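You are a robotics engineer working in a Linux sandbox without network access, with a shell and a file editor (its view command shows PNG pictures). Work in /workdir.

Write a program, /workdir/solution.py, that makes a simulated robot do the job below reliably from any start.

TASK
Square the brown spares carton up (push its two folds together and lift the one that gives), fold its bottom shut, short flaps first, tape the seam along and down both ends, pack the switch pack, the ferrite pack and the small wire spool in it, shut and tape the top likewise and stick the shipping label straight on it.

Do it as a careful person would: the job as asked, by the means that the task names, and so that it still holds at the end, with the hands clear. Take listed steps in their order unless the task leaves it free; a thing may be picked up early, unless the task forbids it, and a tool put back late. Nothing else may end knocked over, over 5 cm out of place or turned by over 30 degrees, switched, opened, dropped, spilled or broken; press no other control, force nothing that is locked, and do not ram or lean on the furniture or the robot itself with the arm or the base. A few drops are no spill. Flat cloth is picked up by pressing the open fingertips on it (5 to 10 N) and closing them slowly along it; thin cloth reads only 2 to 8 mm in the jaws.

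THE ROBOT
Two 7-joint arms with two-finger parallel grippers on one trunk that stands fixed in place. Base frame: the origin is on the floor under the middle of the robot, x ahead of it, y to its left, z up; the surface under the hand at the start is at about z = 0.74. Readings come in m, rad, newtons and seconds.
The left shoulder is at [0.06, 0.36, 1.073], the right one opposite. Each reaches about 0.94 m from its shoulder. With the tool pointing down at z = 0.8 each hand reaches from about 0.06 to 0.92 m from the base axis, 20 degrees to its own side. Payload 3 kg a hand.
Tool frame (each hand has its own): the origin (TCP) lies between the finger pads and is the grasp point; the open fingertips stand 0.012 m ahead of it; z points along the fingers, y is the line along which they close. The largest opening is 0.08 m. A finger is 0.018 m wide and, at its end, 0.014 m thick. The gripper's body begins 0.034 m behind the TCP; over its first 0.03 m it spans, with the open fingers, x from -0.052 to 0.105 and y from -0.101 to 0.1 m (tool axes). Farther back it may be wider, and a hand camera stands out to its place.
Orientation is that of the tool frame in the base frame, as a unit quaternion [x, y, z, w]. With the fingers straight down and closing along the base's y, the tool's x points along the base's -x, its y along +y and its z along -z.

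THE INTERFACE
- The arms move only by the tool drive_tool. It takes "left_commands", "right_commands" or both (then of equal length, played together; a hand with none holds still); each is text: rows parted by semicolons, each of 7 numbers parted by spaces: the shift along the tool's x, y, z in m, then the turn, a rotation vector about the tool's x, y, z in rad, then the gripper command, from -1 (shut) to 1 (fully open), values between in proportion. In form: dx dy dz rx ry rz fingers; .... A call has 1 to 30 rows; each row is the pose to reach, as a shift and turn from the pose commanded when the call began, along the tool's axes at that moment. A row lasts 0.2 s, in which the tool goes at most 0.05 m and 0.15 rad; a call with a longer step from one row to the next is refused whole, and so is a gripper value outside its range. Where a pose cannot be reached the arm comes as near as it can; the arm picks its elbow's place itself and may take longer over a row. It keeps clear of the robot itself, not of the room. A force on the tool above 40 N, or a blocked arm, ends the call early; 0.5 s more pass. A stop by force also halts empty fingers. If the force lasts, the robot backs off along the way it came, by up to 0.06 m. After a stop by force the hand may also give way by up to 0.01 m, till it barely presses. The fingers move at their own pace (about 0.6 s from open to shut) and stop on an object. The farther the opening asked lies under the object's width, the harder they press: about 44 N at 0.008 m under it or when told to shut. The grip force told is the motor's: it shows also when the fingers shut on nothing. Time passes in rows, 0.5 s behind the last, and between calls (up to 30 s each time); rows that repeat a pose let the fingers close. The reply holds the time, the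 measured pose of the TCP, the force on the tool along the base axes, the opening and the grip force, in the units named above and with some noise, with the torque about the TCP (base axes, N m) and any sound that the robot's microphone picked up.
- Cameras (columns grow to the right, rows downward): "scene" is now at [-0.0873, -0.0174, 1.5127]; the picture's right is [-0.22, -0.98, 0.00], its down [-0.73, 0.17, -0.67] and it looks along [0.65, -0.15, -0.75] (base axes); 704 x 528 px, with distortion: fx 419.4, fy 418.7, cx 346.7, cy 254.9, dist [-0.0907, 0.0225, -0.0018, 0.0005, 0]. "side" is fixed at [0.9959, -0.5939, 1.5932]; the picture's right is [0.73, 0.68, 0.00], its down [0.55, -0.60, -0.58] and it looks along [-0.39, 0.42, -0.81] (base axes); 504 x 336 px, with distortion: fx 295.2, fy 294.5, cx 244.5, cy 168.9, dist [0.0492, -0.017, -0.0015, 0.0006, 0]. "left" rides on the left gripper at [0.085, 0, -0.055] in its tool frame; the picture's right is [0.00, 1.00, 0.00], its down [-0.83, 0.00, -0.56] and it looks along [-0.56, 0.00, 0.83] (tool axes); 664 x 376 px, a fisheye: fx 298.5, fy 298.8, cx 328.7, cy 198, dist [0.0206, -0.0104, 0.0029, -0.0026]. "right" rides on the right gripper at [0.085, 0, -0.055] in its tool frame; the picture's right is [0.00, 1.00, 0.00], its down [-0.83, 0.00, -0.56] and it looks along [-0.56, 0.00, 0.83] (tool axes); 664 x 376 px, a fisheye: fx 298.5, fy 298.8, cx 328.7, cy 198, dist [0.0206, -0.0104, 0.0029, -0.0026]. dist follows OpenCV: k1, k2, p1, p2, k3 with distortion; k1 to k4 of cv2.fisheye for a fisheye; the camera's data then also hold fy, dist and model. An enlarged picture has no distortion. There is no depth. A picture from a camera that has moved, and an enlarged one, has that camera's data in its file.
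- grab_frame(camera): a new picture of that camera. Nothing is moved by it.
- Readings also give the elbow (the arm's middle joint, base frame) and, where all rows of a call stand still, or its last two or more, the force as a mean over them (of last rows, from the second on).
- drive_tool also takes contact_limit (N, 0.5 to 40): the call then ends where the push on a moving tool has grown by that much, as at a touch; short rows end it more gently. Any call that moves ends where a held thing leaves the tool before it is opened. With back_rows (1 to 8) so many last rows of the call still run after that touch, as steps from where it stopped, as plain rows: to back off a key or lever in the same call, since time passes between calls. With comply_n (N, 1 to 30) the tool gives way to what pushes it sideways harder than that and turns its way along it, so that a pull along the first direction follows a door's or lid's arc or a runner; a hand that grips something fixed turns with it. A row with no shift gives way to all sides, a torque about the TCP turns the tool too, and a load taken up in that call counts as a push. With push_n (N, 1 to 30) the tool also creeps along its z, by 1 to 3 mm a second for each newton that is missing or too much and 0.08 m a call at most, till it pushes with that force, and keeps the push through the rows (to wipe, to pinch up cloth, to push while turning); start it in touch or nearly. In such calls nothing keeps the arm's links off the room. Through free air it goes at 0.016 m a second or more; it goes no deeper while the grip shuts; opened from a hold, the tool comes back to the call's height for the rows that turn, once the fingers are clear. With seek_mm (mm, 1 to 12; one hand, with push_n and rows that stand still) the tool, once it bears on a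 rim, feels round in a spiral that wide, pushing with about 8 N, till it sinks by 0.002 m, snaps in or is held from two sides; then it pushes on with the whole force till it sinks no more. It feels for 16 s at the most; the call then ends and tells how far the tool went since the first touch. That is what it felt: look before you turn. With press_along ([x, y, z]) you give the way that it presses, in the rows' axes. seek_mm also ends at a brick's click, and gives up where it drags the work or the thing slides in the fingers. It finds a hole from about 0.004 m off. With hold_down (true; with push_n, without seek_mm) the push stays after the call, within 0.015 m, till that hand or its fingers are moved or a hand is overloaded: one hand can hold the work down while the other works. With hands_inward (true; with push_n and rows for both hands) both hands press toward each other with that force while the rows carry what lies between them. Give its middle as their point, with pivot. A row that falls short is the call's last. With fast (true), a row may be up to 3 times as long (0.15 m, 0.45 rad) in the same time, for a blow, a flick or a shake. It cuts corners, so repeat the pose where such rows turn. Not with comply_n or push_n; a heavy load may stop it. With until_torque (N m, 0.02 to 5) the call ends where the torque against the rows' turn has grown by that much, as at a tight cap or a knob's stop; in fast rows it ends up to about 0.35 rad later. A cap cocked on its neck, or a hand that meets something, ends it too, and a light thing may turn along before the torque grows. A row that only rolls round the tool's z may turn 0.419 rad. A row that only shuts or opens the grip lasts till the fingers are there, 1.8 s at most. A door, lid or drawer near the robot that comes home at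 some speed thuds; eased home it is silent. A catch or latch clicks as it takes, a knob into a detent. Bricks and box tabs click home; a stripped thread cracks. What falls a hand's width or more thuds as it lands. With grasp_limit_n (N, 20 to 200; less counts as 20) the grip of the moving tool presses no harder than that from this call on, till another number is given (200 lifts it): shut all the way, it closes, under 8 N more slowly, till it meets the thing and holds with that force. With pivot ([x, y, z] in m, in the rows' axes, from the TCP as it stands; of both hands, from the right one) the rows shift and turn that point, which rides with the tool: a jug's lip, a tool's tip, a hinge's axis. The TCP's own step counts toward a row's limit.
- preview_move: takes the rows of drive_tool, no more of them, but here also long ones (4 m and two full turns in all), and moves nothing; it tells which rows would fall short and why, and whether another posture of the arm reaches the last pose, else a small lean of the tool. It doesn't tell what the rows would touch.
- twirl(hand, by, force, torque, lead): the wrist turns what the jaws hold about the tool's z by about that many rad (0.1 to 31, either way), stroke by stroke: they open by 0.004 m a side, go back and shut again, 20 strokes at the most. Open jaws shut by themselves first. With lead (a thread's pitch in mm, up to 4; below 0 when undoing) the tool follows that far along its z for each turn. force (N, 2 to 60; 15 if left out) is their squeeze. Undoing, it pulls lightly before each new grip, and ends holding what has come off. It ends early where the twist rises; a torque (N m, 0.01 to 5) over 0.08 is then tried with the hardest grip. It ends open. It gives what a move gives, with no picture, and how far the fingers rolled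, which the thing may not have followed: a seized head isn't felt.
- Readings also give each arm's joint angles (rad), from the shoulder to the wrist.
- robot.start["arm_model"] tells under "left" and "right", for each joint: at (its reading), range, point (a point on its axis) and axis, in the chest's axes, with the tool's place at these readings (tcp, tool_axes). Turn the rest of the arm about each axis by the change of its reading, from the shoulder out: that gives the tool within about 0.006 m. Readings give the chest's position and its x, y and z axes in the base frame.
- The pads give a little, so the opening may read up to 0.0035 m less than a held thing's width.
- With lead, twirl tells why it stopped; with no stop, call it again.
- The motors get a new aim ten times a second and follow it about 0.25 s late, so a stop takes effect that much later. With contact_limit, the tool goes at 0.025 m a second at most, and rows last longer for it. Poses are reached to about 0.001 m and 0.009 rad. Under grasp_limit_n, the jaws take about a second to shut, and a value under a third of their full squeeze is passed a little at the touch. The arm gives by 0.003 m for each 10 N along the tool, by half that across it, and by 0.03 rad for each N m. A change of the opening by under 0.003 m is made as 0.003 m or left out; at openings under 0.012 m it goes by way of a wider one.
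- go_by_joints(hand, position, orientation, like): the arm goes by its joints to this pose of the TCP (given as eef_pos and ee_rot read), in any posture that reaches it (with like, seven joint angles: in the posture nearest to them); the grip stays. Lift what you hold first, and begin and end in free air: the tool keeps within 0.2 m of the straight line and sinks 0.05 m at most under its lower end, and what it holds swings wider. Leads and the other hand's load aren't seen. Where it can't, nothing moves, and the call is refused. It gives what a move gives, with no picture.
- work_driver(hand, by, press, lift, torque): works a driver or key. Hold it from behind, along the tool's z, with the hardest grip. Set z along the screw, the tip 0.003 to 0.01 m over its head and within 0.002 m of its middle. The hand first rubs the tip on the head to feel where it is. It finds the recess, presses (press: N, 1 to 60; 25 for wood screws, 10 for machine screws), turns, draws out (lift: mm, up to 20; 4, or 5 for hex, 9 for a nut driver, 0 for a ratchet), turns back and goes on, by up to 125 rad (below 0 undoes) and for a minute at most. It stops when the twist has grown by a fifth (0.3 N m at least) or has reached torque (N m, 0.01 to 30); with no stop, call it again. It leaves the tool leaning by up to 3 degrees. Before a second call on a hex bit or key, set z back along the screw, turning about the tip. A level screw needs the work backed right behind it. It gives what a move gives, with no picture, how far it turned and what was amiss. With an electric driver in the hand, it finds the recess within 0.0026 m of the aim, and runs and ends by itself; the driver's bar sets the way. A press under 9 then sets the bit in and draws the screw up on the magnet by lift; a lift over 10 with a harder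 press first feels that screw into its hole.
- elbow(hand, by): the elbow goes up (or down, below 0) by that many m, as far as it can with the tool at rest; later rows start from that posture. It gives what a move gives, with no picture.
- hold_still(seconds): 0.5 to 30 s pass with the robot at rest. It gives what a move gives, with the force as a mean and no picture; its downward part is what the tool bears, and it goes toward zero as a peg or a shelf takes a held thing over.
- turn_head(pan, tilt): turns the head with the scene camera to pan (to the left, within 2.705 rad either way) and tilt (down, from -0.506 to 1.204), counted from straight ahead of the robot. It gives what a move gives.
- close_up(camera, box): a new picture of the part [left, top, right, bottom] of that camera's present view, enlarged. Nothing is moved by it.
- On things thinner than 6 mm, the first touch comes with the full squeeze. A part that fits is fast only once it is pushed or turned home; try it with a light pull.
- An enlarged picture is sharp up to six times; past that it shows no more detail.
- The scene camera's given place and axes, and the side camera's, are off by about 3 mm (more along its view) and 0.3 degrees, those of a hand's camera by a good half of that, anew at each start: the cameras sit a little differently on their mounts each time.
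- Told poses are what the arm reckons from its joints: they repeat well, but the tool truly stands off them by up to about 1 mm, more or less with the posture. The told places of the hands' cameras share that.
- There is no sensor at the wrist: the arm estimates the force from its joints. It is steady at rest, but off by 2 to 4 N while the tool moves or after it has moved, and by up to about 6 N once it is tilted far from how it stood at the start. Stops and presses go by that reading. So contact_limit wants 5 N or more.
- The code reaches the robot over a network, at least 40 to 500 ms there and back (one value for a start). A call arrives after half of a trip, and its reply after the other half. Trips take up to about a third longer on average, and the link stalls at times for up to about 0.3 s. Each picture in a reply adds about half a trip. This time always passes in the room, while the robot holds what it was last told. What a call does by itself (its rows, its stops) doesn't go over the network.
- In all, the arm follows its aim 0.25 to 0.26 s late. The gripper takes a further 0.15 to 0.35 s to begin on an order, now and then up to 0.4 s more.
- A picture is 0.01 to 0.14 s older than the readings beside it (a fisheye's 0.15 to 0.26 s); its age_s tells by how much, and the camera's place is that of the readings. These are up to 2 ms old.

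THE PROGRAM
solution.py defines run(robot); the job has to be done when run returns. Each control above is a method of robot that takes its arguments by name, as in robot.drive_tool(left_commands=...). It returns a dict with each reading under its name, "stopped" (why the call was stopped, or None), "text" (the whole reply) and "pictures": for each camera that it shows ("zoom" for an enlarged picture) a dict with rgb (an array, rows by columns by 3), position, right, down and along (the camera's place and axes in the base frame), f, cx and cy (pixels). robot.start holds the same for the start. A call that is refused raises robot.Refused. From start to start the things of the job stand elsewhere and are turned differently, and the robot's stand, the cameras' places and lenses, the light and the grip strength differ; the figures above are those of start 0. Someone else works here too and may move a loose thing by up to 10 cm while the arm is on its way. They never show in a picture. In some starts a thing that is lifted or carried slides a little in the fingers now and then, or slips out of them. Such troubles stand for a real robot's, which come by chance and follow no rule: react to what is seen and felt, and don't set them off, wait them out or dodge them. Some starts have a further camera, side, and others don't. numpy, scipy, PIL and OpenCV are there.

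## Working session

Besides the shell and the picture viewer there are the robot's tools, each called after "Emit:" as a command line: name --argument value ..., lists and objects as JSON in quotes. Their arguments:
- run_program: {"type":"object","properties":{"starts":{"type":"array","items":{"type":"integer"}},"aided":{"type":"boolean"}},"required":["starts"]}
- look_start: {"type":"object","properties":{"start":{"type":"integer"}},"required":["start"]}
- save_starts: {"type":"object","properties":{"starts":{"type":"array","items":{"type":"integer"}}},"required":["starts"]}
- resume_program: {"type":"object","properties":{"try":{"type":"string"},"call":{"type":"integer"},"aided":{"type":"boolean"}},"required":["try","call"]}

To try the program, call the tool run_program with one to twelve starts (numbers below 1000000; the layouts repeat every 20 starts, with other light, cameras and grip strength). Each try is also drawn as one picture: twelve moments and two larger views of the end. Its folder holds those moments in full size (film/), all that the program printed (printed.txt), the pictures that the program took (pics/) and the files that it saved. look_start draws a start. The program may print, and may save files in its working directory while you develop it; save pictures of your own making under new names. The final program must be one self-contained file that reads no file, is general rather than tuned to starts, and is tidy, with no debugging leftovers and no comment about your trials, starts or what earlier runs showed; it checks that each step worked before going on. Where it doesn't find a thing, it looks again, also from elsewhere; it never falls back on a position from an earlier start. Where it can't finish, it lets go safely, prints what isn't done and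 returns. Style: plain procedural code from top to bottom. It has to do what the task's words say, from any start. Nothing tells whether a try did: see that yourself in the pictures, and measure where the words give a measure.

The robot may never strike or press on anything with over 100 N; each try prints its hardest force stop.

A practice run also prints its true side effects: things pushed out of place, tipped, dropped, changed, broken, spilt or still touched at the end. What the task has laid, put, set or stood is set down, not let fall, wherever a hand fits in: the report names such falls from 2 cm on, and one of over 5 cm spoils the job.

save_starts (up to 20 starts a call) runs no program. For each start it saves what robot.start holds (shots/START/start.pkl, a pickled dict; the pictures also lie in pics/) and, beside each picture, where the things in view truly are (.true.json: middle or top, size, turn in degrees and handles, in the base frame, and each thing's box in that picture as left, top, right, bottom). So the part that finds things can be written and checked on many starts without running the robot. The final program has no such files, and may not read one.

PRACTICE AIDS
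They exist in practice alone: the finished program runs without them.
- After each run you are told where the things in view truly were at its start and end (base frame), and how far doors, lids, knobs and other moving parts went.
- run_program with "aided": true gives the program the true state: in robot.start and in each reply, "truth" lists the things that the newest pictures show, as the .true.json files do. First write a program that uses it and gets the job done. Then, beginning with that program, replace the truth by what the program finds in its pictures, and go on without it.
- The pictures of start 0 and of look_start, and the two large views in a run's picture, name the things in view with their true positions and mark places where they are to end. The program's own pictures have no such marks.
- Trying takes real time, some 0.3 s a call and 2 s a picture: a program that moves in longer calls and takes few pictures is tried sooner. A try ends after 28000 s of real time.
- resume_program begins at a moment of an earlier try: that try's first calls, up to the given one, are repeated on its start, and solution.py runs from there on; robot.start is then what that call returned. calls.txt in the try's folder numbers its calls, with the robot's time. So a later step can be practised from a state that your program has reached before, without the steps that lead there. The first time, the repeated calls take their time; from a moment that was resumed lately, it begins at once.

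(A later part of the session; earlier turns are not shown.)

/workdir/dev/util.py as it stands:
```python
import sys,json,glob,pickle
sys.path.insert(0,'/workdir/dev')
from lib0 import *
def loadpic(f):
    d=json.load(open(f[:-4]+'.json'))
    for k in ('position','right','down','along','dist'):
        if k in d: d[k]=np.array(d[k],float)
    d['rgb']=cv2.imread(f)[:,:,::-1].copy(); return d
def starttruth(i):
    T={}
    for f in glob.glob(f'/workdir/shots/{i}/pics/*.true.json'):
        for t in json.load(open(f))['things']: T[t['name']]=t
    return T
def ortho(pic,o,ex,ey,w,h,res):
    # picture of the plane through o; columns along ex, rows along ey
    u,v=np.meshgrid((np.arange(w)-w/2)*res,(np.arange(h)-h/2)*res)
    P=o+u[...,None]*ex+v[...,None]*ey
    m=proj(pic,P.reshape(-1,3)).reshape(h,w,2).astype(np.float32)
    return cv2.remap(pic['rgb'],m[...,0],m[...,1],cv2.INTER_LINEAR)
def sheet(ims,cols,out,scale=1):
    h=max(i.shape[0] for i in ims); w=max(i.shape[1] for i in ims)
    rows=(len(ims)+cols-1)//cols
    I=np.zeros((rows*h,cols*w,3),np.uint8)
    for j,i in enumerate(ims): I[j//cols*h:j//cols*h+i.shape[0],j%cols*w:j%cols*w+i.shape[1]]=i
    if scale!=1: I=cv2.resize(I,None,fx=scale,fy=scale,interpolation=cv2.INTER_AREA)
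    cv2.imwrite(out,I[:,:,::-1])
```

```bash
cd /workdir/dev; cat p3_job.py
```

```text
# ---------------------------------------------------------------- setting the carton up

def fingertip_at(point, normal, axes, half_span=0.0):
    """The pose in which the nearest edge of the fingertips touches a surface at the point."""
    into = axes.T @ -normal
    return point - axes @ vec(0.008 * np.tanh(4 * into[0]), half_span * np.tanh(4 * into[1]), 0.012), axes


def on_flap(out, angle, radius, along=0.0):
    """A point on the outer face of an upper flap (0 degrees: upright, 90: shut) and the face's normal."""
    s, c = sincos(angle)
    if abs(out[0]) > 0.5:
        hinge = (box['rim'] - 0.004) * Z + out * HALF_LENGTH + along * Y
    else:
        hinge = box['rim'] * Z + out * HALF_WIDTH + along * X
    normal = c * out + s * Z
    return hinge + radius * (c * Z - s * out) + SKIN * normal, normal


def together(pose_for, *values):
    return {hand: [pose_for(hand, *np.atleast_1d(v)) for v in values] for hand in HANDS}


def joined(*goals):
    return {hand: sum((way[hand] for way in goals), []) for hand in goals[0]}


def push_folds():
    """Pushes the flat carton's two folds together and lifts the right one, which gives."""
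    def edge(hand, y, z, degrees):
        axes = lean(SIDE[hand] * Y, degrees)
        return placed((vec(0, y, z) - axes @ vec(-0.0088, 0, 0.012), axes))

    def beside(hand, height):
        return edge(hand, 0.121, 0.003 + height, 6) if hand == 'left' else edge(hand, -0.271, 0.008 + height, 4)

    def at(hand, angle):
        s, c = sincos(angle)
        if hand == 'left':
            return edge(hand, 0.105 + np.interp(angle, [10, 40], [0, 0.003]) + max(0, 0.034 - 0.068 * c / max(s, 0.1)), 0.003, 6)
        return edge(hand, -0.105 - 0.15 * c - np.interp(angle, [10, 40], [0, 0.002]), 0.003 + 0.15 * s, 4)

    bring(joined(together(beside, 0.07, 0), together(at, 2, 45, 93)), {'left': -1, 'right': -1})
    go(together(beside, 0), step=0.015)
    go(together(at, 2), step=0.004)
    play(together(at, *np.arange(3, 31, 1.5), *range(33, 94, 3), *range(88, 54, -5)))
    box['top'] = 0.15
    move('right', shifted(aim('right'), box['axes'] @ vec(0, -0.05, 0)), step=0.02)
    go({'left': [up(aim('left'), 0.2)], 'right': [up(aim('right'), 0.15)]})


def flap_pinch(hand, outward, shear):
    """The pose that holds the hand's own long flap, spread by outward, of the carton standing at that shear."""
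    side = SIDE[hand]
    (s, c), (ss, cs) = sincos(outward), sincos(shear)
    point = vec(side * (HALF_WIDTH * cs - 0.085), side * (HALF_WIDTH * ss + 0.058 * s), HIGH_RIM + 0.058 * c)
    return placed((point, rot(X, -side * outward) @ lean(-side * X, 30 if side > 0 else 15)))


def stand_and_square():
    """Stands the opened carton on its top flaps and bends it past square, so that it springs back square."""
    shear, axes = box['shear'], box['axes']
    s, c = sincos(shear)
    pinch = on_box(-0.0455 - 0.057, 0.085 - 0.15 * c, 0.005 + 0.15 * s)
    pitched = [axes @ rot(Y, pitch - 90) @ lean(Y, 30) for pitch in (50, 35, 90)]
    taking = [(pinch + axes @ vec(-0.05, 0.03, 0.10), pitched[0]), (pinch + axes @ vec(-0.05, 0, 0.005), pitched[1]),
              (pinch, pitched[1]), (pinch + vec(0.02, 0, 0.08), pitched[1]), (pinch + vec(0.07, 0.03, 0.20), pitched[2])]
    box.update(room['station'], rim=HIGH_RIM)
    standing = flap_pinch('left', 0, shear)
    clear_away('right')
    bring({'left': taking + [up(standing, 0.065), standing, flap_pinch('left', 40, 137), flap_pinch('left', 80, 90)]}, {'left': 0.5})
    move('left', taking[1])
    move('left', taking[2], step=0.02)
    move('left', taking[3], grip=-1, step=0.012)
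    move('left', taking[4], up(standing, 0.065), step=0.03)
    move('left', up(standing, 0.012), step=0.02)
    move('left', up(standing, -0.015), contact_limit=5)
    box['top'] = 0.245
    shear = see_standing(hold=True)
    bring({'right': [up(flap_pinch('right', 0, shear), 0.06), flap_pinch('right', 0, shear),
                     flap_pinch('right', 40, 137), flap_pinch('right', 80, 90)]}, {'right': 0.6})
    move('right', flap_pinch('right', 0, shear), step=0.02)
    set_grips({'right': -1})
    go(together(flap_pinch, *[(a, shear + 0.4 * a) for a in (10, 20, 30, 40)], *[(40, t) for t in range(75, 138, 10)], (40, 137)), step=0.012)
    go(together(flap_pinch, *[(40, t) for t in range(130, 89, -10)], *[(a, 90) for a in (50, 60, 70, 80, 70, 60, 50, 44)]), step=0.012)
    set_grips({'left': -0.3, 'right': -0.3})
    go({hand: [back(aim(hand), 0.05), up(back(aim(hand), 0.05), 0.06)] for hand in HANDS})
    box['top'] = HIGH_RIM + FLAP


# ---------------------------------------------------------------- folding the flaps

def crease_short_flaps():
    """Pushes both short flaps shut at once, so that the carton stays put; they spring half way back."""
    def at(hand, angle, lift=0.0):
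        side = SIDE[hand]
        point, normal = on_flap(-side * X, angle, np.interp(angle, [0, 80], [0.062, 0.052]))
        return up(placed(fingertip_at(point, normal, lean(side * unit(vec(-1, 1, 0)), 35 if side > 0 else 8), 0.012)), lift)

    bring(together(at, (-15, 0.06), -15, 45, 90, (35, 0.06)), {'left': -1, 'right': -1})
    go(together(at, -15), step=0.02)
    play(together(at, *range(-10, 91, 5), 90))
    go(together(at, 75, 55, 35), step=0.015)
    go(together(at, (35, 0.06)))


def holder(u, v, height, yaw=0):
    """The left hand's pose with its open fingertips on the shut flaps."""
    return placed(fingertip_at(vec(u, v, box['rim'] + SKIN + height), Z, rot(Z, yaw) @ lean(Y, 45)))


def fold_long_flaps():
    """Folds the long flaps over the short ones; the left hand ends holding both of them down."""
    def at(hand, angle, out=0.0, lift=0.0):
        side = SIDE[hand]
        radius = np.interp(angle, [-50, 45, 90], [0.066, 0.056, 0.03 if side > 0 else 0.04])
        pose = fingertip_at(*on_flap(side * Y, angle, radius, -0.04 * side), lean(side * Y, 45 if side > 0 else 35))
        return placed(shifted(pose, vec(0, side * out, lift)))

    def on_short_flaps(height):
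        axes = lean(-Y, 21, -X)
        return placed((vec(0.068, -0.042, box['rim'] - 0.002 + height) - axes @ vec(0, -0.03, 0.012), axes))

    wide = int(min(box['flaps'][2:])) - 12
    around = [placed((vec(0.04, -0.17, box['rim'] + 0.12), lean(-Y, 35))), at('right', wide, 0.03, 0.02), at('right', wide, 0.015)]
    seam = holder(-0.045, 0, 0, 20)
    bring({'left': [at('left', wide, 0.05, 0.09), at('left', wide), at('left', 20)] + [at('left', 85)] * 5 + [seam, holder(-0.04, 0.06, 0)],
           'right': [on_short_flaps(0.08)] + [on_short_flaps(0)] * 3 + [on_short_flaps(0.09)] + around[:2] + [at('right', 85)] * 2 + around[:1]},
          {'left': 1, 'right': 0.5})
    move('right', on_short_flaps(0.02), step=0.015)
    move('right', on_short_flaps(-0.002), step=0.01)
    note('short flaps held')
    move('left', at('left', wide, 0.03, 0.01), at('left', wide, 0.015), step=0.025)
    play({'left': [at('left', angle) for angle in np.linspace(wide, 85, 30)]})
    bear_down('left', 6)
    note('left flap')
    move('right', on_short_flaps(0.09))
    move('right', *around, grip=0, step=0.03)
    play({'right': [at('right', angle) for angle in np.linspace(wide, 85, 30)]})
    bear_down('right', 6)
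    note('right flap')
    see_standing()
    move('left', holder(-0.04, 0.045, 0.004), holder(-0.04, 0.02, 0.008, 10), holder(-0.045, 0, 0.008, 20), holder(-0.045, 0, 0.002, 20), step=0.008)
    bear_down('left', 9)
    move('right', up(aim('right'), 0.01), shifted(aim('right'), box['axes'] @ vec(0, -0.05, 0.10)))
    box['top'] = box['rim'] + 0.01
    note('taken over')


# ---------------------------------------------------------------- taping

ROLLER = vec(0.1425, -0.051, -0.001)  # in the axes of the gun lying flat: x from handle to roller, z up
GUN_GRASP = vec(-0.046, -0.017, -0.0124), tool(-Z, Y)
END = HALF_LENGTH + SKIN + 0.012      # the roller's axis when it touches an end wall


def gun_at(u, height, tilt, v=0.0):
    """The hand's pose with the roller at that height over the rim; the handle leans toward the robot by tilt."""
    s, c = sincos(tilt)
    axes = np.stack([s * X - c * Z, c * X + s * Z, -Y], 1)
    point, hand_axes = state['gun grasp']
    return placed((vec(u, v, box['rim'] + height) + axes @ (point - ROLLER), axes @ hand_axes))


def gun_lying(place):
    centre, yaw = place
    return centre + rot(Z, yaw) @ state['gun grasp'][0], rot(Z, yaw) @ state['gun grasp'][1]


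def feel_in(pose_at, normal, newtons):
    """Steps the roller against a surface till it presses that hard; gives how far it then stands off."""
    move('right', pose_at(0.009), step=0.01)
    free = force('right')
    for gap in np.arange(0.003, -0.0125, -0.002):
        move('right', pose_at(gap), step=0.005)
        note('feel %.3f %.1f' % (gap, (force('right') - free) @ normal), False)
        if (force('right') - free) @ normal > newtons:
            return gap
    raise RuntimeError('the roller did not meet the carton')


def take_gun():
    state['gun grasp'] = GUN_GRASP
    grasp = gun_lying(room['gun'])
    upright = [gun_at(0.12, 0.07, 0, -0.1), gun_at(END + 0.015, 0.04, -15)]
    bring({'right': [up(grasp, 0.12), grasp, up(grasp, 0.2)] + upright + [
        gun_at(END, -0.05, -15), gun_at(0.1, 0.014, -10), gun_at(0, 0.014, 0), gun_at(-0.095, 0.014, 30), gun_at(-END - 0.01, 0, 55),
        gun_at(-END - 0.01, -0.05, 55), gun_at(-END - 0.03, -0.05, 35), gun_at(-END - 0.03, 0.04, 30), gun_at(-0.05, 0.07, 0, -0.12),
        up(grasp, 0.2), grasp]}, {'right': 0.3})
    move('right', up(grasp, 0.01), step=0.02)
    move('right', grasp, step=0.004)
    set_grips({'right': -1}, grasp_limit_n=200)
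    move('right', up(grasp, 0.03), step=0.01)
    move('right', up(grasp, 0.2), *upright, step=0.03)
    note('gun upright')
    see_gun_in_hand()


def lay_tape():
    """Sticks the tape on the far end wall, rolls it along the seam, presses it on the near wall and cuts it."""
    top, low = SKIN + 0.012, -0.05
    move('right', gun_at(END + 0.015, 0.02, -15))
    gap = feel_in(lambda g: gun_at(END + g, low, -15), box['axes'][:, 0], 5)
    move('right', gun_at(END + gap, -0.01, -15), gun_at(END + gap, top + 0.01, -15), gun_at(0.1, top + 0.014, -10), step=0.008)
    note('far wall', zoom=True)
    top += feel_in(lambda g: gun_at(0.1, top + g, -10), Z, 8)
    move('left', up(aim('left'), 0.015), step=0.008)
    move('left', holder(-0.04, 0.06, 0.015), holder(-0.04, 0.06, 0.002), step=0.015)
    bear_down('left', 9)
    move('right', gun_at(0, top, 0), gun_at(-0.095, top, 30), step=0.008)
    note('along', zoom=True)
    move('right', gun_at(-0.108, top, 35), gun_at(-END - 0.004, 0.017, 45), gun_at(-END - 0.01, 0, 55), gun_at(-END - 0.01, low, 55), step=0.008)
    gap = feel_in(lambda g: gun_at(-END - g, low, 55), -box['axes'][:, 0], 4)
    state['heard'] = ''
    for tilt in (46, 42, 38, 34, 30):
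        move('right', gun_at(-END - gap - 0.002, low, tilt), step=0.005)
        note('cut %d' % tilt, False)
        if 'snap' in state['heard']:
            break
    move('right', gun_at(-END - 0.03, low, tilt), step=0.008)
    move('right', gun_at(-END - 0.03, 0.04, 30), step=0.02)
    note('taped', zoom=True)


def put_gun_back():
    home = gun_lying(room['gun home'])
    move('right', gun_at(-0.05, 0.07, 0, -0.12), up(home, 0.2), up(home, 0.02), step=0.04)
    move('right', home, step=0.005)
    set_grips({'right': 0.1})
    move('right', up(home, 0.15))
    move('left', up(aim('left'), 0.02), shifted(aim('left'), box['axes'] @ vec(0, 0.05, 0.1)))


# ---------------------------------------------------------------- turning it over and packing

def turn_over():
    """Rolls the carton upright between the fingertips of both hands, with a new hold half way."""
    def at(hand, angle, height, lift, gap):
        out = SIDE[hand] * Y
        axes = lean(out, 78.001 + 24 * angle / 180)
        edge = np.sign(-axes[:, 0] @ out) * 0.0088
        point = vec(-0.04, 0, height - TALL / 2) + out * (HALF_WIDTH + SKIN + gap) - axes @ vec(edge, 0, 0.012)
        point += edge * unit(axes[:, 0] - out * (axes[:, 0] @ out))
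        s, c = sincos(angle)
        middle = (abs(s) * (HALF_LENGTH + SKIN) + abs(c) * TALL / 2 + lift) * Z
        return placed((rot(Y, angle) @ point + middle, rot(Y, angle) @ axes))

    high, low, squeeze = 0.15, 0.088, -0.003
    first = together(at, *[(angle, high, 0.015, squeeze) for angle in range(0, 91, 10)])
    second = together(at, *[(angle, low, 0.015, squeeze) for angle in range(90, 181, 10)])
    leaving = together(at, (180, low, 0, 0.01), (180, low, 0.03, 0.04), (180, low, 0.15, 0.06))
    bring(joined(together(at, (0, high, 0.1, 0.05), (0, high, 0, 0.04)), first, second, leaving), {'left': 1, 'right': 1})
    go(together(at, (0, high, 0, 0.04), (0, high, 0, 0.012)), step=0.03)
    go(together(at, (0, high, 0, squeeze)), step=0.005)
    note('squeezed')
    go(first, step=0.025)
    go(together(at, (90, high, -0.001, squeeze)), step=0.006)
    go(together(at, (90, high, 0, 0.008), (90, low, 0, 0.008)), step=0.012)
    go(together(at, (90, low, 0, squeeze)), step=0.005)
    go(second, step=0.025)
    go(together(at, (180, low, -0.001, squeeze)), step=0.006)
    go(leaving, step=0.02)
    box.update(rim=LOW_RIM, top=TALL)


def spread_long_flaps():
    def at(hand, angle, lift=0.0):
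        out = SIDE[hand] * Y
        point, normal = on_flap(out, -angle, 0.056)
        return up(placed(fingertip_at(point - 2 * SKIN * normal, -normal, lean(out, np.interp(angle, [0, 90], [22, 10])))), lift)

    bring(together(at, (-15, 0.08), -15, 45, 105, (55, 0.12)), {'left': -1, 'right': -1})
    go(together(at, -15), step=0.02)
    play(together(at, *range(-10, 106, 5), 105))
    go(together(at, 80, 55, (55, 0.12)), step=0.02)


# Each thing's size, how deep it is gripped, its place along the carton and the hand's height there.
GOODS = {'switch pack': (vec(0.1, 0.052, 0.034), 0.010, 0.051, 0.068),
         'ferrite pack': (vec(0.09, 0.05, 0.032), 0.010, -0.056, 0.068),
         'small wire spool': (vec(0.054, 0.054, 0.032), 0.014, 0.051, 0.073)}


def pack(name):
    size, depth, along, height = GOODS[name]
    centre, yaw = see_good(name)
    inside = placed((vec(along, 0, height), lean(-np.sign(along) * X)))
    above = up(inside, 0.25 - height)

    def way(bearing_of_camera):
        grasp = vec(*centre[:2], TABLE + size[2] - depth + 0.012), lean(rot(Z, bearing_of_camera) @ X)
        return [up(grasp, 0.11), grasp, up(grasp, 0.22), above, inside]

    hand, poses = min(((hand, way(yaw + turn)) for hand in HANDS for turn in (0, 180)),
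                      key=lambda option: plan({option[0]: option[1]}, alone=True)[0] + 0.3 * (option[0] == 'right'))
    clear_away('right' if hand == 'left' else 'left')
    bring({hand: poses}, {hand: 0.9})
    move(hand, poses[1], step=0.025)
    set_grips({hand: -1}, grasp_limit_n=20)
    note('gripped')
    move(hand, up(poses[1], 0.02), step=0.01)
    move(hand, poses[2], above)
    move(hand, up(inside, 0.015), step=0.03)
    move(hand, inside, step=0.005)
    note('inside')
    set_grips({hand: 0.7})
    move(hand, above)
```

```bash
cd /workdir/dev; cat aided.py; cat dbg.py; cat dry2.py
```

```text
# ---- truth-based stand-ins for the vision (dev only)
def truth(cams=('scene',)):
    T={}
    for cam in cams:
        try: T.update({t['name']:t for t in call('grab_frame',camera=cam).get('truth',[])})
        except state['robot'].Refused: pass
    return T
C='brown spares carton'
def see_flat():
    T=truth(); c=T[C]; box.update(foot=vec(*c['centre'][:2],TABLE),axes=rot(Z,c['yaw']+90),shear=T.get(C+' left wall',{}).get('now',39))
def see_standing(hold=False):
    T=truth()
    for cam in ('left','right','side'):
        if any(C+w not in T for w in (' left wall',' right wall')): T.update(truth((cam,)))
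    a,b=sorted([vec(*T[C+w]['centre']) for w in (' left wall',' right wall')],key=lambda p:p[0]); o=(a+b)/2
    box['shear']=T[C+' left wall']['now']
    if not hold: box.update(foot=vec(o[0],o[1],TABLE),axes=rot(Z,bearing(b-a)))
    e='bottom' if box['rim']>0.1 else 'top'
    box['flaps']=[T.get('%s %s %s flap'%(C,w,e),{}).get('now',-50) for w in ('left','right','back','front')]
    return box['shear']
def see_good(name):
    T=truth()
    if name not in T: T=truth(('left',))
    t=T[name]; return vec(*t['centre']),(t['yaw'] if 'pack' in name else 0)
def see_gun_in_hand():
    m=handle_tilt(call('grab_frame',camera='right')['pictures']['right']); print('  tilt',m)
    if m is not None:
        p,R=GUN_GRASP; state['gun grasp']=vec(p[0],p[1],0.0116+m[1]*np.cos(np.radians(m[0]))),R@rot(Y,-m[0])
def rays(pic,uv):
    uv=np.atleast_2d(np.asarray(uv,float)); x=(uv[:,0]-pic['cx'])/pic['f']; y=(uv[:,1]-pic['cy'])/pic.get('fy',pic['f']); d=pic.get('dist')
    if pic.get('model')=='fisheye':
        td=np.hypot(x,y)+1e-12; t=td.copy()
        for i in range(12): t=td/(1+d[0]*t**2+d[1]*t**4+d[2]*t**6+d[3]*t**8)
        c=np.stack([x/td*np.sin(t),y/td*np.sin(t),np.cos(t)],1)
    else:
        if d is not None:
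            x0,y0=x,y
            for i in range(12):
                r2=x*x+y*y; k=1+d[0]*r2+d[1]*r2**2+d[4]*r2**3
                x,y=(x0-2*d[2]*x*y-d[3]*(r2+2*x*x))/k,(y0-d[2]*(r2+2*y*y)-2*d[3]*x*y)/k
        c=np.stack([x,y,np.ones_like(x)],1); c/=np.linalg.norm(c,axis=1)[:,None]
    return c@np.array([pic['right'],pic['down'],pic['along']])
def handle_tilt(pic):
    im=cv2.blur(pic['rgb'].astype(float),(3,3)); red=(im[...,0]>1.45*im[...,1])&(im[...,0]>1.45*im[...,2])&(im[...,1]<1.25*im[...,2]+8)
    Ct=np.array([[0,1,0],[-0.8267,0,-0.5627],[-0.5627,0,0.8267]]); Cw=np.array([pic['right'],pic['down'],pic['along']]); pts=[]; c=int(pic['cx'])
    for v in range(70,270,6):
        if not red[v,c] or red[v,c:].all() or red[v,:c].all(): continue
        u1=c+np.argmin(red[v,c:]); u0=c-np.argmin(red[v,c::-1])
        if u1-u0<30: continue
        a,b=rays(pic,[(u0+0.5,v),(u1-0.5,v)])@Cw.T@Ct
        a,b=a/np.hypot(a[0],a[2]),b/np.hypot(b[0],b[2]); s=0.022/(b[1]-a[1]); pts.append(vec(0.085,0,-0.055)+s*(a+b)/2)
    if len(pts)<8: return None
    pts=np.array(pts); k,z0=np.polyfit(pts[:,0],pts[:,2],1)
    return np.round([-np.degrees(np.arctan(k)),z0,np.std(pts[:,2]-k*pts[:,0]-z0),pts[:,1].mean()],4)
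def proj(pic,P):
    P=np.atleast_2d(P)-pic['position']
    c=np.stack([P@pic['right'],P@pic['down'],P@pic['along']],-1)
    fx=pic['f']; fy=pic.get('fy',fx); d=pic.get('dist')
    if pic.get('model')=='fisheye':
        r=np.hypot(c[...,0],c[...,1])+1e-12; t=np.arctan2(r,c[...,2])
        td=t*(1+d[0]*t**2+d[1]*t**4+d[2]*t**6+d[3]*t**8)
        x,y=c[...,0]/r*td,c[...,1]/r*td
    else:
        x,y=c[...,0]/c[...,2],c[...,1]/c[...,2]
        if d is not None:
            r2=x*x+y*y; k=1+d[0]*r2+d[1]*r2**2+d[4]*r2**3
            x,y=x*k+2*d[2]*x*y+d[3]*(r2+2*x*x), y*k+d[2]*(r2+2*y*y)+2*d[3]*x*y
    return np.stack([pic['cx']+fx*x,pic['cy']+fy*y],-1)


# ---- dev only: logging and resuming
import pickle, time
np.set_printoptions(precision=4, suppress=True, linewidth=170)
RESUME=None; D={'n':0,'log':{}}
_call=call
def keep():
    D['log'][D['n']]=pickle.dumps(({k:v for k,v in state.items() if k not in('robot','reply')},room,box))
    if not D.get('dry'): pickle.dump(D['log'],open('states.pkl','wb'))
def call(name,**k):
    keep()
    r=_call(name,**k); D['n']+=1; keep()
    extra=[l[:250] for l in r['text'].split('\n') if l and not l.startswith(('clock','left_','right_','chest','head pan','stops so far')) and 'as much as was asked' not in l]
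    if extra and name not in('grab_frame','close_up'): print('   >>#%d'%D['n'],extra)
    if not D.get('dry'): open('joints.txt','a').write(repr((D['n'],name,state['reply']['clock'],state['reply']['left_joint angles'],state['reply']['right_joint angles']))+'\n')
    return r
_plan=plan
def plan(goals,alone=False):
    r=_plan(goals,alone)
    if not alone:
        import inspect; who=inspect.stack()[2].function; D.setdefault('costs',[]).append((who,r[0],sum(v is not None for v in r[1].values())))
        print('  plan %s %.2f'%(who,r[0]),{h[0]:None if q is None else q.round(2) for h,q in r[1].items() if h in goals})
    return r
def note(tag,look=True,zoom=False):
    r=state['reply']; s=''
    if look and not D.get('dry'):
        g=call('grab_frame',camera='scene'); T={t['name']:t for t in g.get('truth',[])}; c=T.get('brown spares carton')
        s=str(c and (c['centre'],c['yaw'],c['tilt']))+' '+' '.join('%s=%.0f'%(''.join(w[0] for w in n[20:].replace(' flap','').split()),t['now']) for n,t in sorted(T.items()) if 'now' in t and 'carton' in n)
        if zoom: shot('side' if 'side' in D['cams'] else 'scene',on_box(0.05,0,box['rim']),60)
    f=lambda h:'%s %s w%.4f'%(np.array(r[h+'_eef_pos']),np.array(r[h+'_ft_force']),r[h+'_width'])
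    print('#%d %s t=%.0f L'%(D['n'],tag,r['clock']),f('left'),'R',f('right'),s)
def shot(cam,P,half):
    pic=call('grab_frame',camera=cam)['pictures'][cam]; u,v=proj(pic,P)[0]; H,W=pic['rgb'].shape[:2]
    return call('close_up',camera=cam,box=[int(max(0,u-half)),int(max(0,v-half)),int(min(W,u+half)),int(min(H,v+half))])
def begin(robot):
    state.update(robot=robot,reply=robot.start,heard='',load=0,limits=np.array(LIMITS))
    state['aim']={h:pose_of(h) for h in HANDS}; state['grip']={h:1 for h in HANDS}; D['cams']=['side']
    if RESUME:
        st=pickle.load(open('/workdir/runs/%s/states.pkl'%RESUME[0],'rb')); D['n']=RESUME[1]; D['log']={k:v for k,v in st.items() if k<=RESUME[1]}
        a,b,c=pickle.loads(st[RESUME[1]])
        if 'aim' in a: state.update(a); room.update(b); box.update(c)
        else: state['aim'],state['grip']=a,b; box.update(foot=c['c'],axes=c['B'],rim=c['rim'])
    else: D['cams']=list(robot.start['pictures'])
LIMITS=[[-2.86234, 2.86234], [-1.72788, 1.72788], [-2.86234, 2.86234], [0.10472, 3.03687], [-2.86234, 2.86234], [-0.57596, 3.12414], [-3.64774, 2.07694]]
# kinematic dry run of the whole job over the saved layouts
import sys,pickle,numpy as np,json,glob,time
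from util import starttruth
def load(files=('p1_motion.py','p3_job.py','aided.py','dbg.py')):
    ns={}; exec('\n'.join(open('/workdir/dev/'+f).read() for f in files),ns); ns['D']['dry']=1; return ns
class Fake:
    def __init__(s,ns,i):
        s.ns=ns; s.start=pickle.load(open(f'/workdir/shots/{i}/start.pkl','rb')); s.t=0; s.log=[]
        s.q={h:np.array(s.start[h+'_joint angles'])[None] for h in ns['HANDS']}; s.cmd={h:s.pose(h) for h in s.q}
    def pose(s,h): T=s.ns['link_frames'](h,s.q[h])[0,7]; return T[:3,3],T[:3,:3]
    def reply(s):
        r={'text':'','stopped':None,'clock':s.t}
        for h in s.q:
            p,R=s.cmd[h]; r.update({h+'_eef_pos':list(p),h+'_ee_rot':list(s.ns['Rotation'].from_matrix(R).as_quat()),h+'_ft_force':[0,0,0],h+'_width':0.003,h+'_joint angles':list(s.q[h][0])})
        return r
    def drive_tool(s,**k):
        ns=s.ns; rows={h:np.array([[float(v) for v in r.split()] for r in k[h+'_commands'].split(';')]) for h in s.q if h+'_commands' in k}; c0=dict(s.cmd); lim=ns['state']['limits']
        import inspect; who=[f.function for f in inspect.stack() if f.function not in('drive_tool','call','play','go','move','<lambda>','set_grips','bear_down')][0]
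        for r in rows.values():
            d=np.diff(np.r_[np.zeros((1,7)),r],axis=0); assert np.linalg.norm(d[:,:3],axis=1).max()<0.05,who
        for i in range(len(r)):
            for h,r in rows.items():
                p,R=c0[h]; prev=s.cmd[h][1]; s.cmd[h]=(p+R@r[i,:3],R@ns['Rotation'].from_rotvec(r[i,3:6]).as_matrix())
                assert np.linalg.norm(ns['turn_between'](prev,s.cmd[h][1]))<0.15,who
                s.q[h],e=ns['reach'](h,s.q[h],s.cmd[h],4); m=np.minimum(s.q[h]-lim[:,0],lim[:,1]-s.q[h])[0]
                a,b=[ns['arm_balls'](x,s.q[x])[0] for x in s.q]; B=ns['BALLS'][:,4]; gap=(np.linalg.norm(a[:,None]-b,axis=-1)-B-B[:,None]).min()
                s.log.append((who,h,m.min(),m.argmin()+1,e[0],gap))
        s.t+=0.2*len(r)+0.9; return s.reply()
    def go_by_joints(s,hand,position,orientation,like):
        s.q[hand]=np.array(like)[None]; s.cmd[hand]=(np.array(position),s.ns['Rotation'].from_quat(orientation).as_matrix()); s.t+=4; return s.reply()
def station(ns,o):
    cx=np.clip(0.57,o[0]-0.06,o[0]+0.035); yaw=np.clip((0.57-cx)/0.085*20,0,20); cy=max(o[1]-0.06,-0.27)
    return dict(foot=ns['vec'](cx,cy,0.74),axes=ns['rot']((0,0,1),yaw))
def one(i,verbose=False,station=station):
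    ns=load(); f=Fake(ns,i); T=starttruth(i); vec=ns['vec']; box,room=ns['box'],ns['room']
    if not verbose: ns['print']=lambda *a:0
    ns['note']=lambda *a,**k:0; ns['begin'](f); c=T['brown spares carton']; o=vec(*c['centre'][:2],0.74)
    g=T.get('red tape gun',{'centre':[o[0]+0.03,o[1]-0.39,0.769],'yaw':0})
    box.update(foot=o,axes=ns['rot']((0,0,1),c['yaw']+90),top=0.02,shear=39); room.update(back=o[0]+0.275,station=station(ns,o),gun=(vec(*g['centre']),g['yaw'])); room['gun home']=room['gun']
    def st(hold=False): box['flaps']=[45,45]+[-36 if box['rim']>0.1 else -54]*2; return 39
    def feel(at,n,F): ns['move']('right',at(-0.003),step=0.005); f.t+=5; return -0.003
    ns.update(see_standing=st,see_good=lambda n:(vec(*T[n]['centre']),T[n]['yaw'] if 'pack' in n else 0),see_gun_in_hand=lambda:0,feel_in=feel)
    shut=['crease_short_flaps','fold_long_flaps','take_gun','lay_tape','put_gun_back']
    for step in ['push_folds','stand_and_square']+shut+['turn_over','spread_long_flaps']+list(ns['GOODS'])+shut:
        ns[step]() if step in ns else ns['pack'](step)
        if step in('stand_and_square','spread_long_flaps'): st()
    bad={}
    for who,h,m,j,e,gap in f.log:
        if m<0.1: bad[who+':'+h[0]+str(j)]=min(bad.get(who+':'+h[0]+str(j),9),round(m,2))
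        if e>0.002: bad[who+':miss'+h[0]]=max(bad.get(who+':miss'+h[0],0),round(e,3))
        if gap<0.03: bad[who+':gap']=min(bad.get(who+':gap',9),round(gap,3))
    print(i,o[:2],'t=%.0f'%f.t,' '.join('%s=%.1f%s'%(w[:5],c,'*'*n) for w,c,n in ns['D']['costs'] if c>0.45),'jumps',sum(c[2] for c in ns['D']['costs']),'\n    ',{k:float(v) for k,v in bad.items()},flush=True)
if __name__=='__main__':
    for i in sys.argv[1:]: one(int(i),len(sys.argv)==2)
```

```bash
cd /workdir; ls; cat mk.sh; cat dev/util.py; cat dev/t8.py; ls runs | tail -20
```

```text
dev
last.sh
mk.sh
pics
runs
shots
solution.py
start0
#!/bin/bash
# mk.sh exp.py [try call]
cd /workdir; cat dev/lib0.py dev/steps.py dev/$1 > solution.py
if [ -n "$2" ]; then echo "RESUME=('$2',$3)" >> solution.py; fi
python3 -c "import ast;ast.parse(open('solution.py').read())"
import sys,json,glob,pickle
sys.path.insert(0,'/workdir/dev')
from lib0 import *
def loadpic(f):
    d=json.load(open(f[:-4]+'.json'))
    for k in ('position','right','down','along','dist'):
        if k in d: d[k]=np.array(d[k],float)
    d['rgb']=cv2.imread(f)[:,:,::-1].copy(); return d
def starttruth(i):
    T={}
    for f in glob.glob(f'/workdir/shots/{i}/pics/*.true.json'):
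        for t in json.load(open(f))['things']: T[t['name']]=t
    return T
def ortho(pic,o,ex,ey,w,h,res):
    # picture of the plane through o; columns along ex, rows along ey
    u,v=np.meshgrid((np.arange(w)-w/2)*res,(np.arange(h)-h/2)*res)
    P=o+u[...,None]*ex+v[...,None]*ey
    m=proj(pic,P.reshape(-1,3)).reshape(h,w,2).astype(np.float32)
    return cv2.remap(pic['rgb'],m[...,0],m[...,1],cv2.INTER_LINEAR)
def sheet(ims,cols,out,scale=1):
    h=max(i.shape[0] for i in ims); w=max(i.shape[1] for i in ims)
    rows=(len(ims)+cols-1)//cols
    I=np.zeros((rows*h,cols*w,3),np.uint8)
    for j,i in enumerate(ims): I[j//cols*h:j//cols*h+i.shape[0],j%cols*w:j%cols*w+i.shape[1]]=i
    if scale!=1: I=cv2.resize(I,None,fx=scale,fy=scale,interpolation=cv2.INTER_AREA)
    cv2.imwrite(out,I[:,:,::-1])
import dry2,sys,itertools,numpy as np
from util import starttruth
ns=dry2.load(); ns['print']=lambda *a:0; globals().update({k:v for k,v in ns.items() if k not in('print',) and not k.startswith('__')})
TT={i:starttruth(i) for i in range(20)}; FF={i:dry2.Fake(ns,i) for i in range(20)}
def cost(i,roll,pitch,yaw_mid,pitch_mid,dx,cam=1):
    begin(FF[i]); c=TT[i]['brown spares carton']; o=vec(*c['centre'][:2],0.74); axes=rot(Z,c['yaw']+90); box.update(foot=o,axes=axes,top=0.15); room.update(back=o[0]+0.275)
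    s,k=sincos(39); pinch=on_box(-0.1025,0.085-0.15*k,0.005+0.15*s); R0=lean(cam*Y,roll,Y)
    P=lambda p:axes@rot(Y,p-90)@R0
    taking=[(pinch+axes@vec(-0.05,0.03,0.10),P(pitch+10)),(pinch+axes@vec(-0.05,0,0.005),P(pitch)),(pinch,P(pitch)),(pinch+vec(0.02,0,0.08),P(pitch)),(pinch+vec(dx,0.03,0.20),rot(Z,yaw_mid)@P(pitch_mid))]
    box.update(dry2.station(ns,o),rim=HIGH_RIM)
    def fp(a,t):
        (s,c),(ss,cs)=sincos(a),sincos(t); return placed((vec(HALF_WIDTH*cs-0.085,HALF_WIDTH*ss+0.058*s,HIGH_RIM+0.058*c),rot(X,-a)@rot(Z,90)@R0))
    way=dense({'left':taking+[up(fp(0,39),0.065),fp(0,39),fp(40,137),fp(80,90)]})['left']
    Q=postures('left',way[0])
    if not len(Q): return 99
    return follow('left',Q,way)[1].min()
if __name__=='__main__':
    cam=int(sys.argv[1]); out=[]
    for a in itertools.product((0,15,30,45),(35,50),(0,45,-30),(90,60),(0.07,0.16)):
        c=[cost(i,*a,cam) for i in (16,1,8,0,12)]; out.append((max(c),a,np.round(c,1)))
    for o in sorted(out,key=lambda o:o[0])[:14]: print(cam,*o[1:])
    for o in sorted([o for o in out if o[1][1]==35],key=lambda o:o[0])[:6]: print('p35',cam,*o[1:])
037_start16
038_start16
039_start16
040_start16
041_start16
042_start16
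043_start16
044_start16
045_start16
046_start16
047_start16
048_start16
049_start16
050_start16
051_start16
052_start16
053_start16
054_start16
055_start16
056_start16
```

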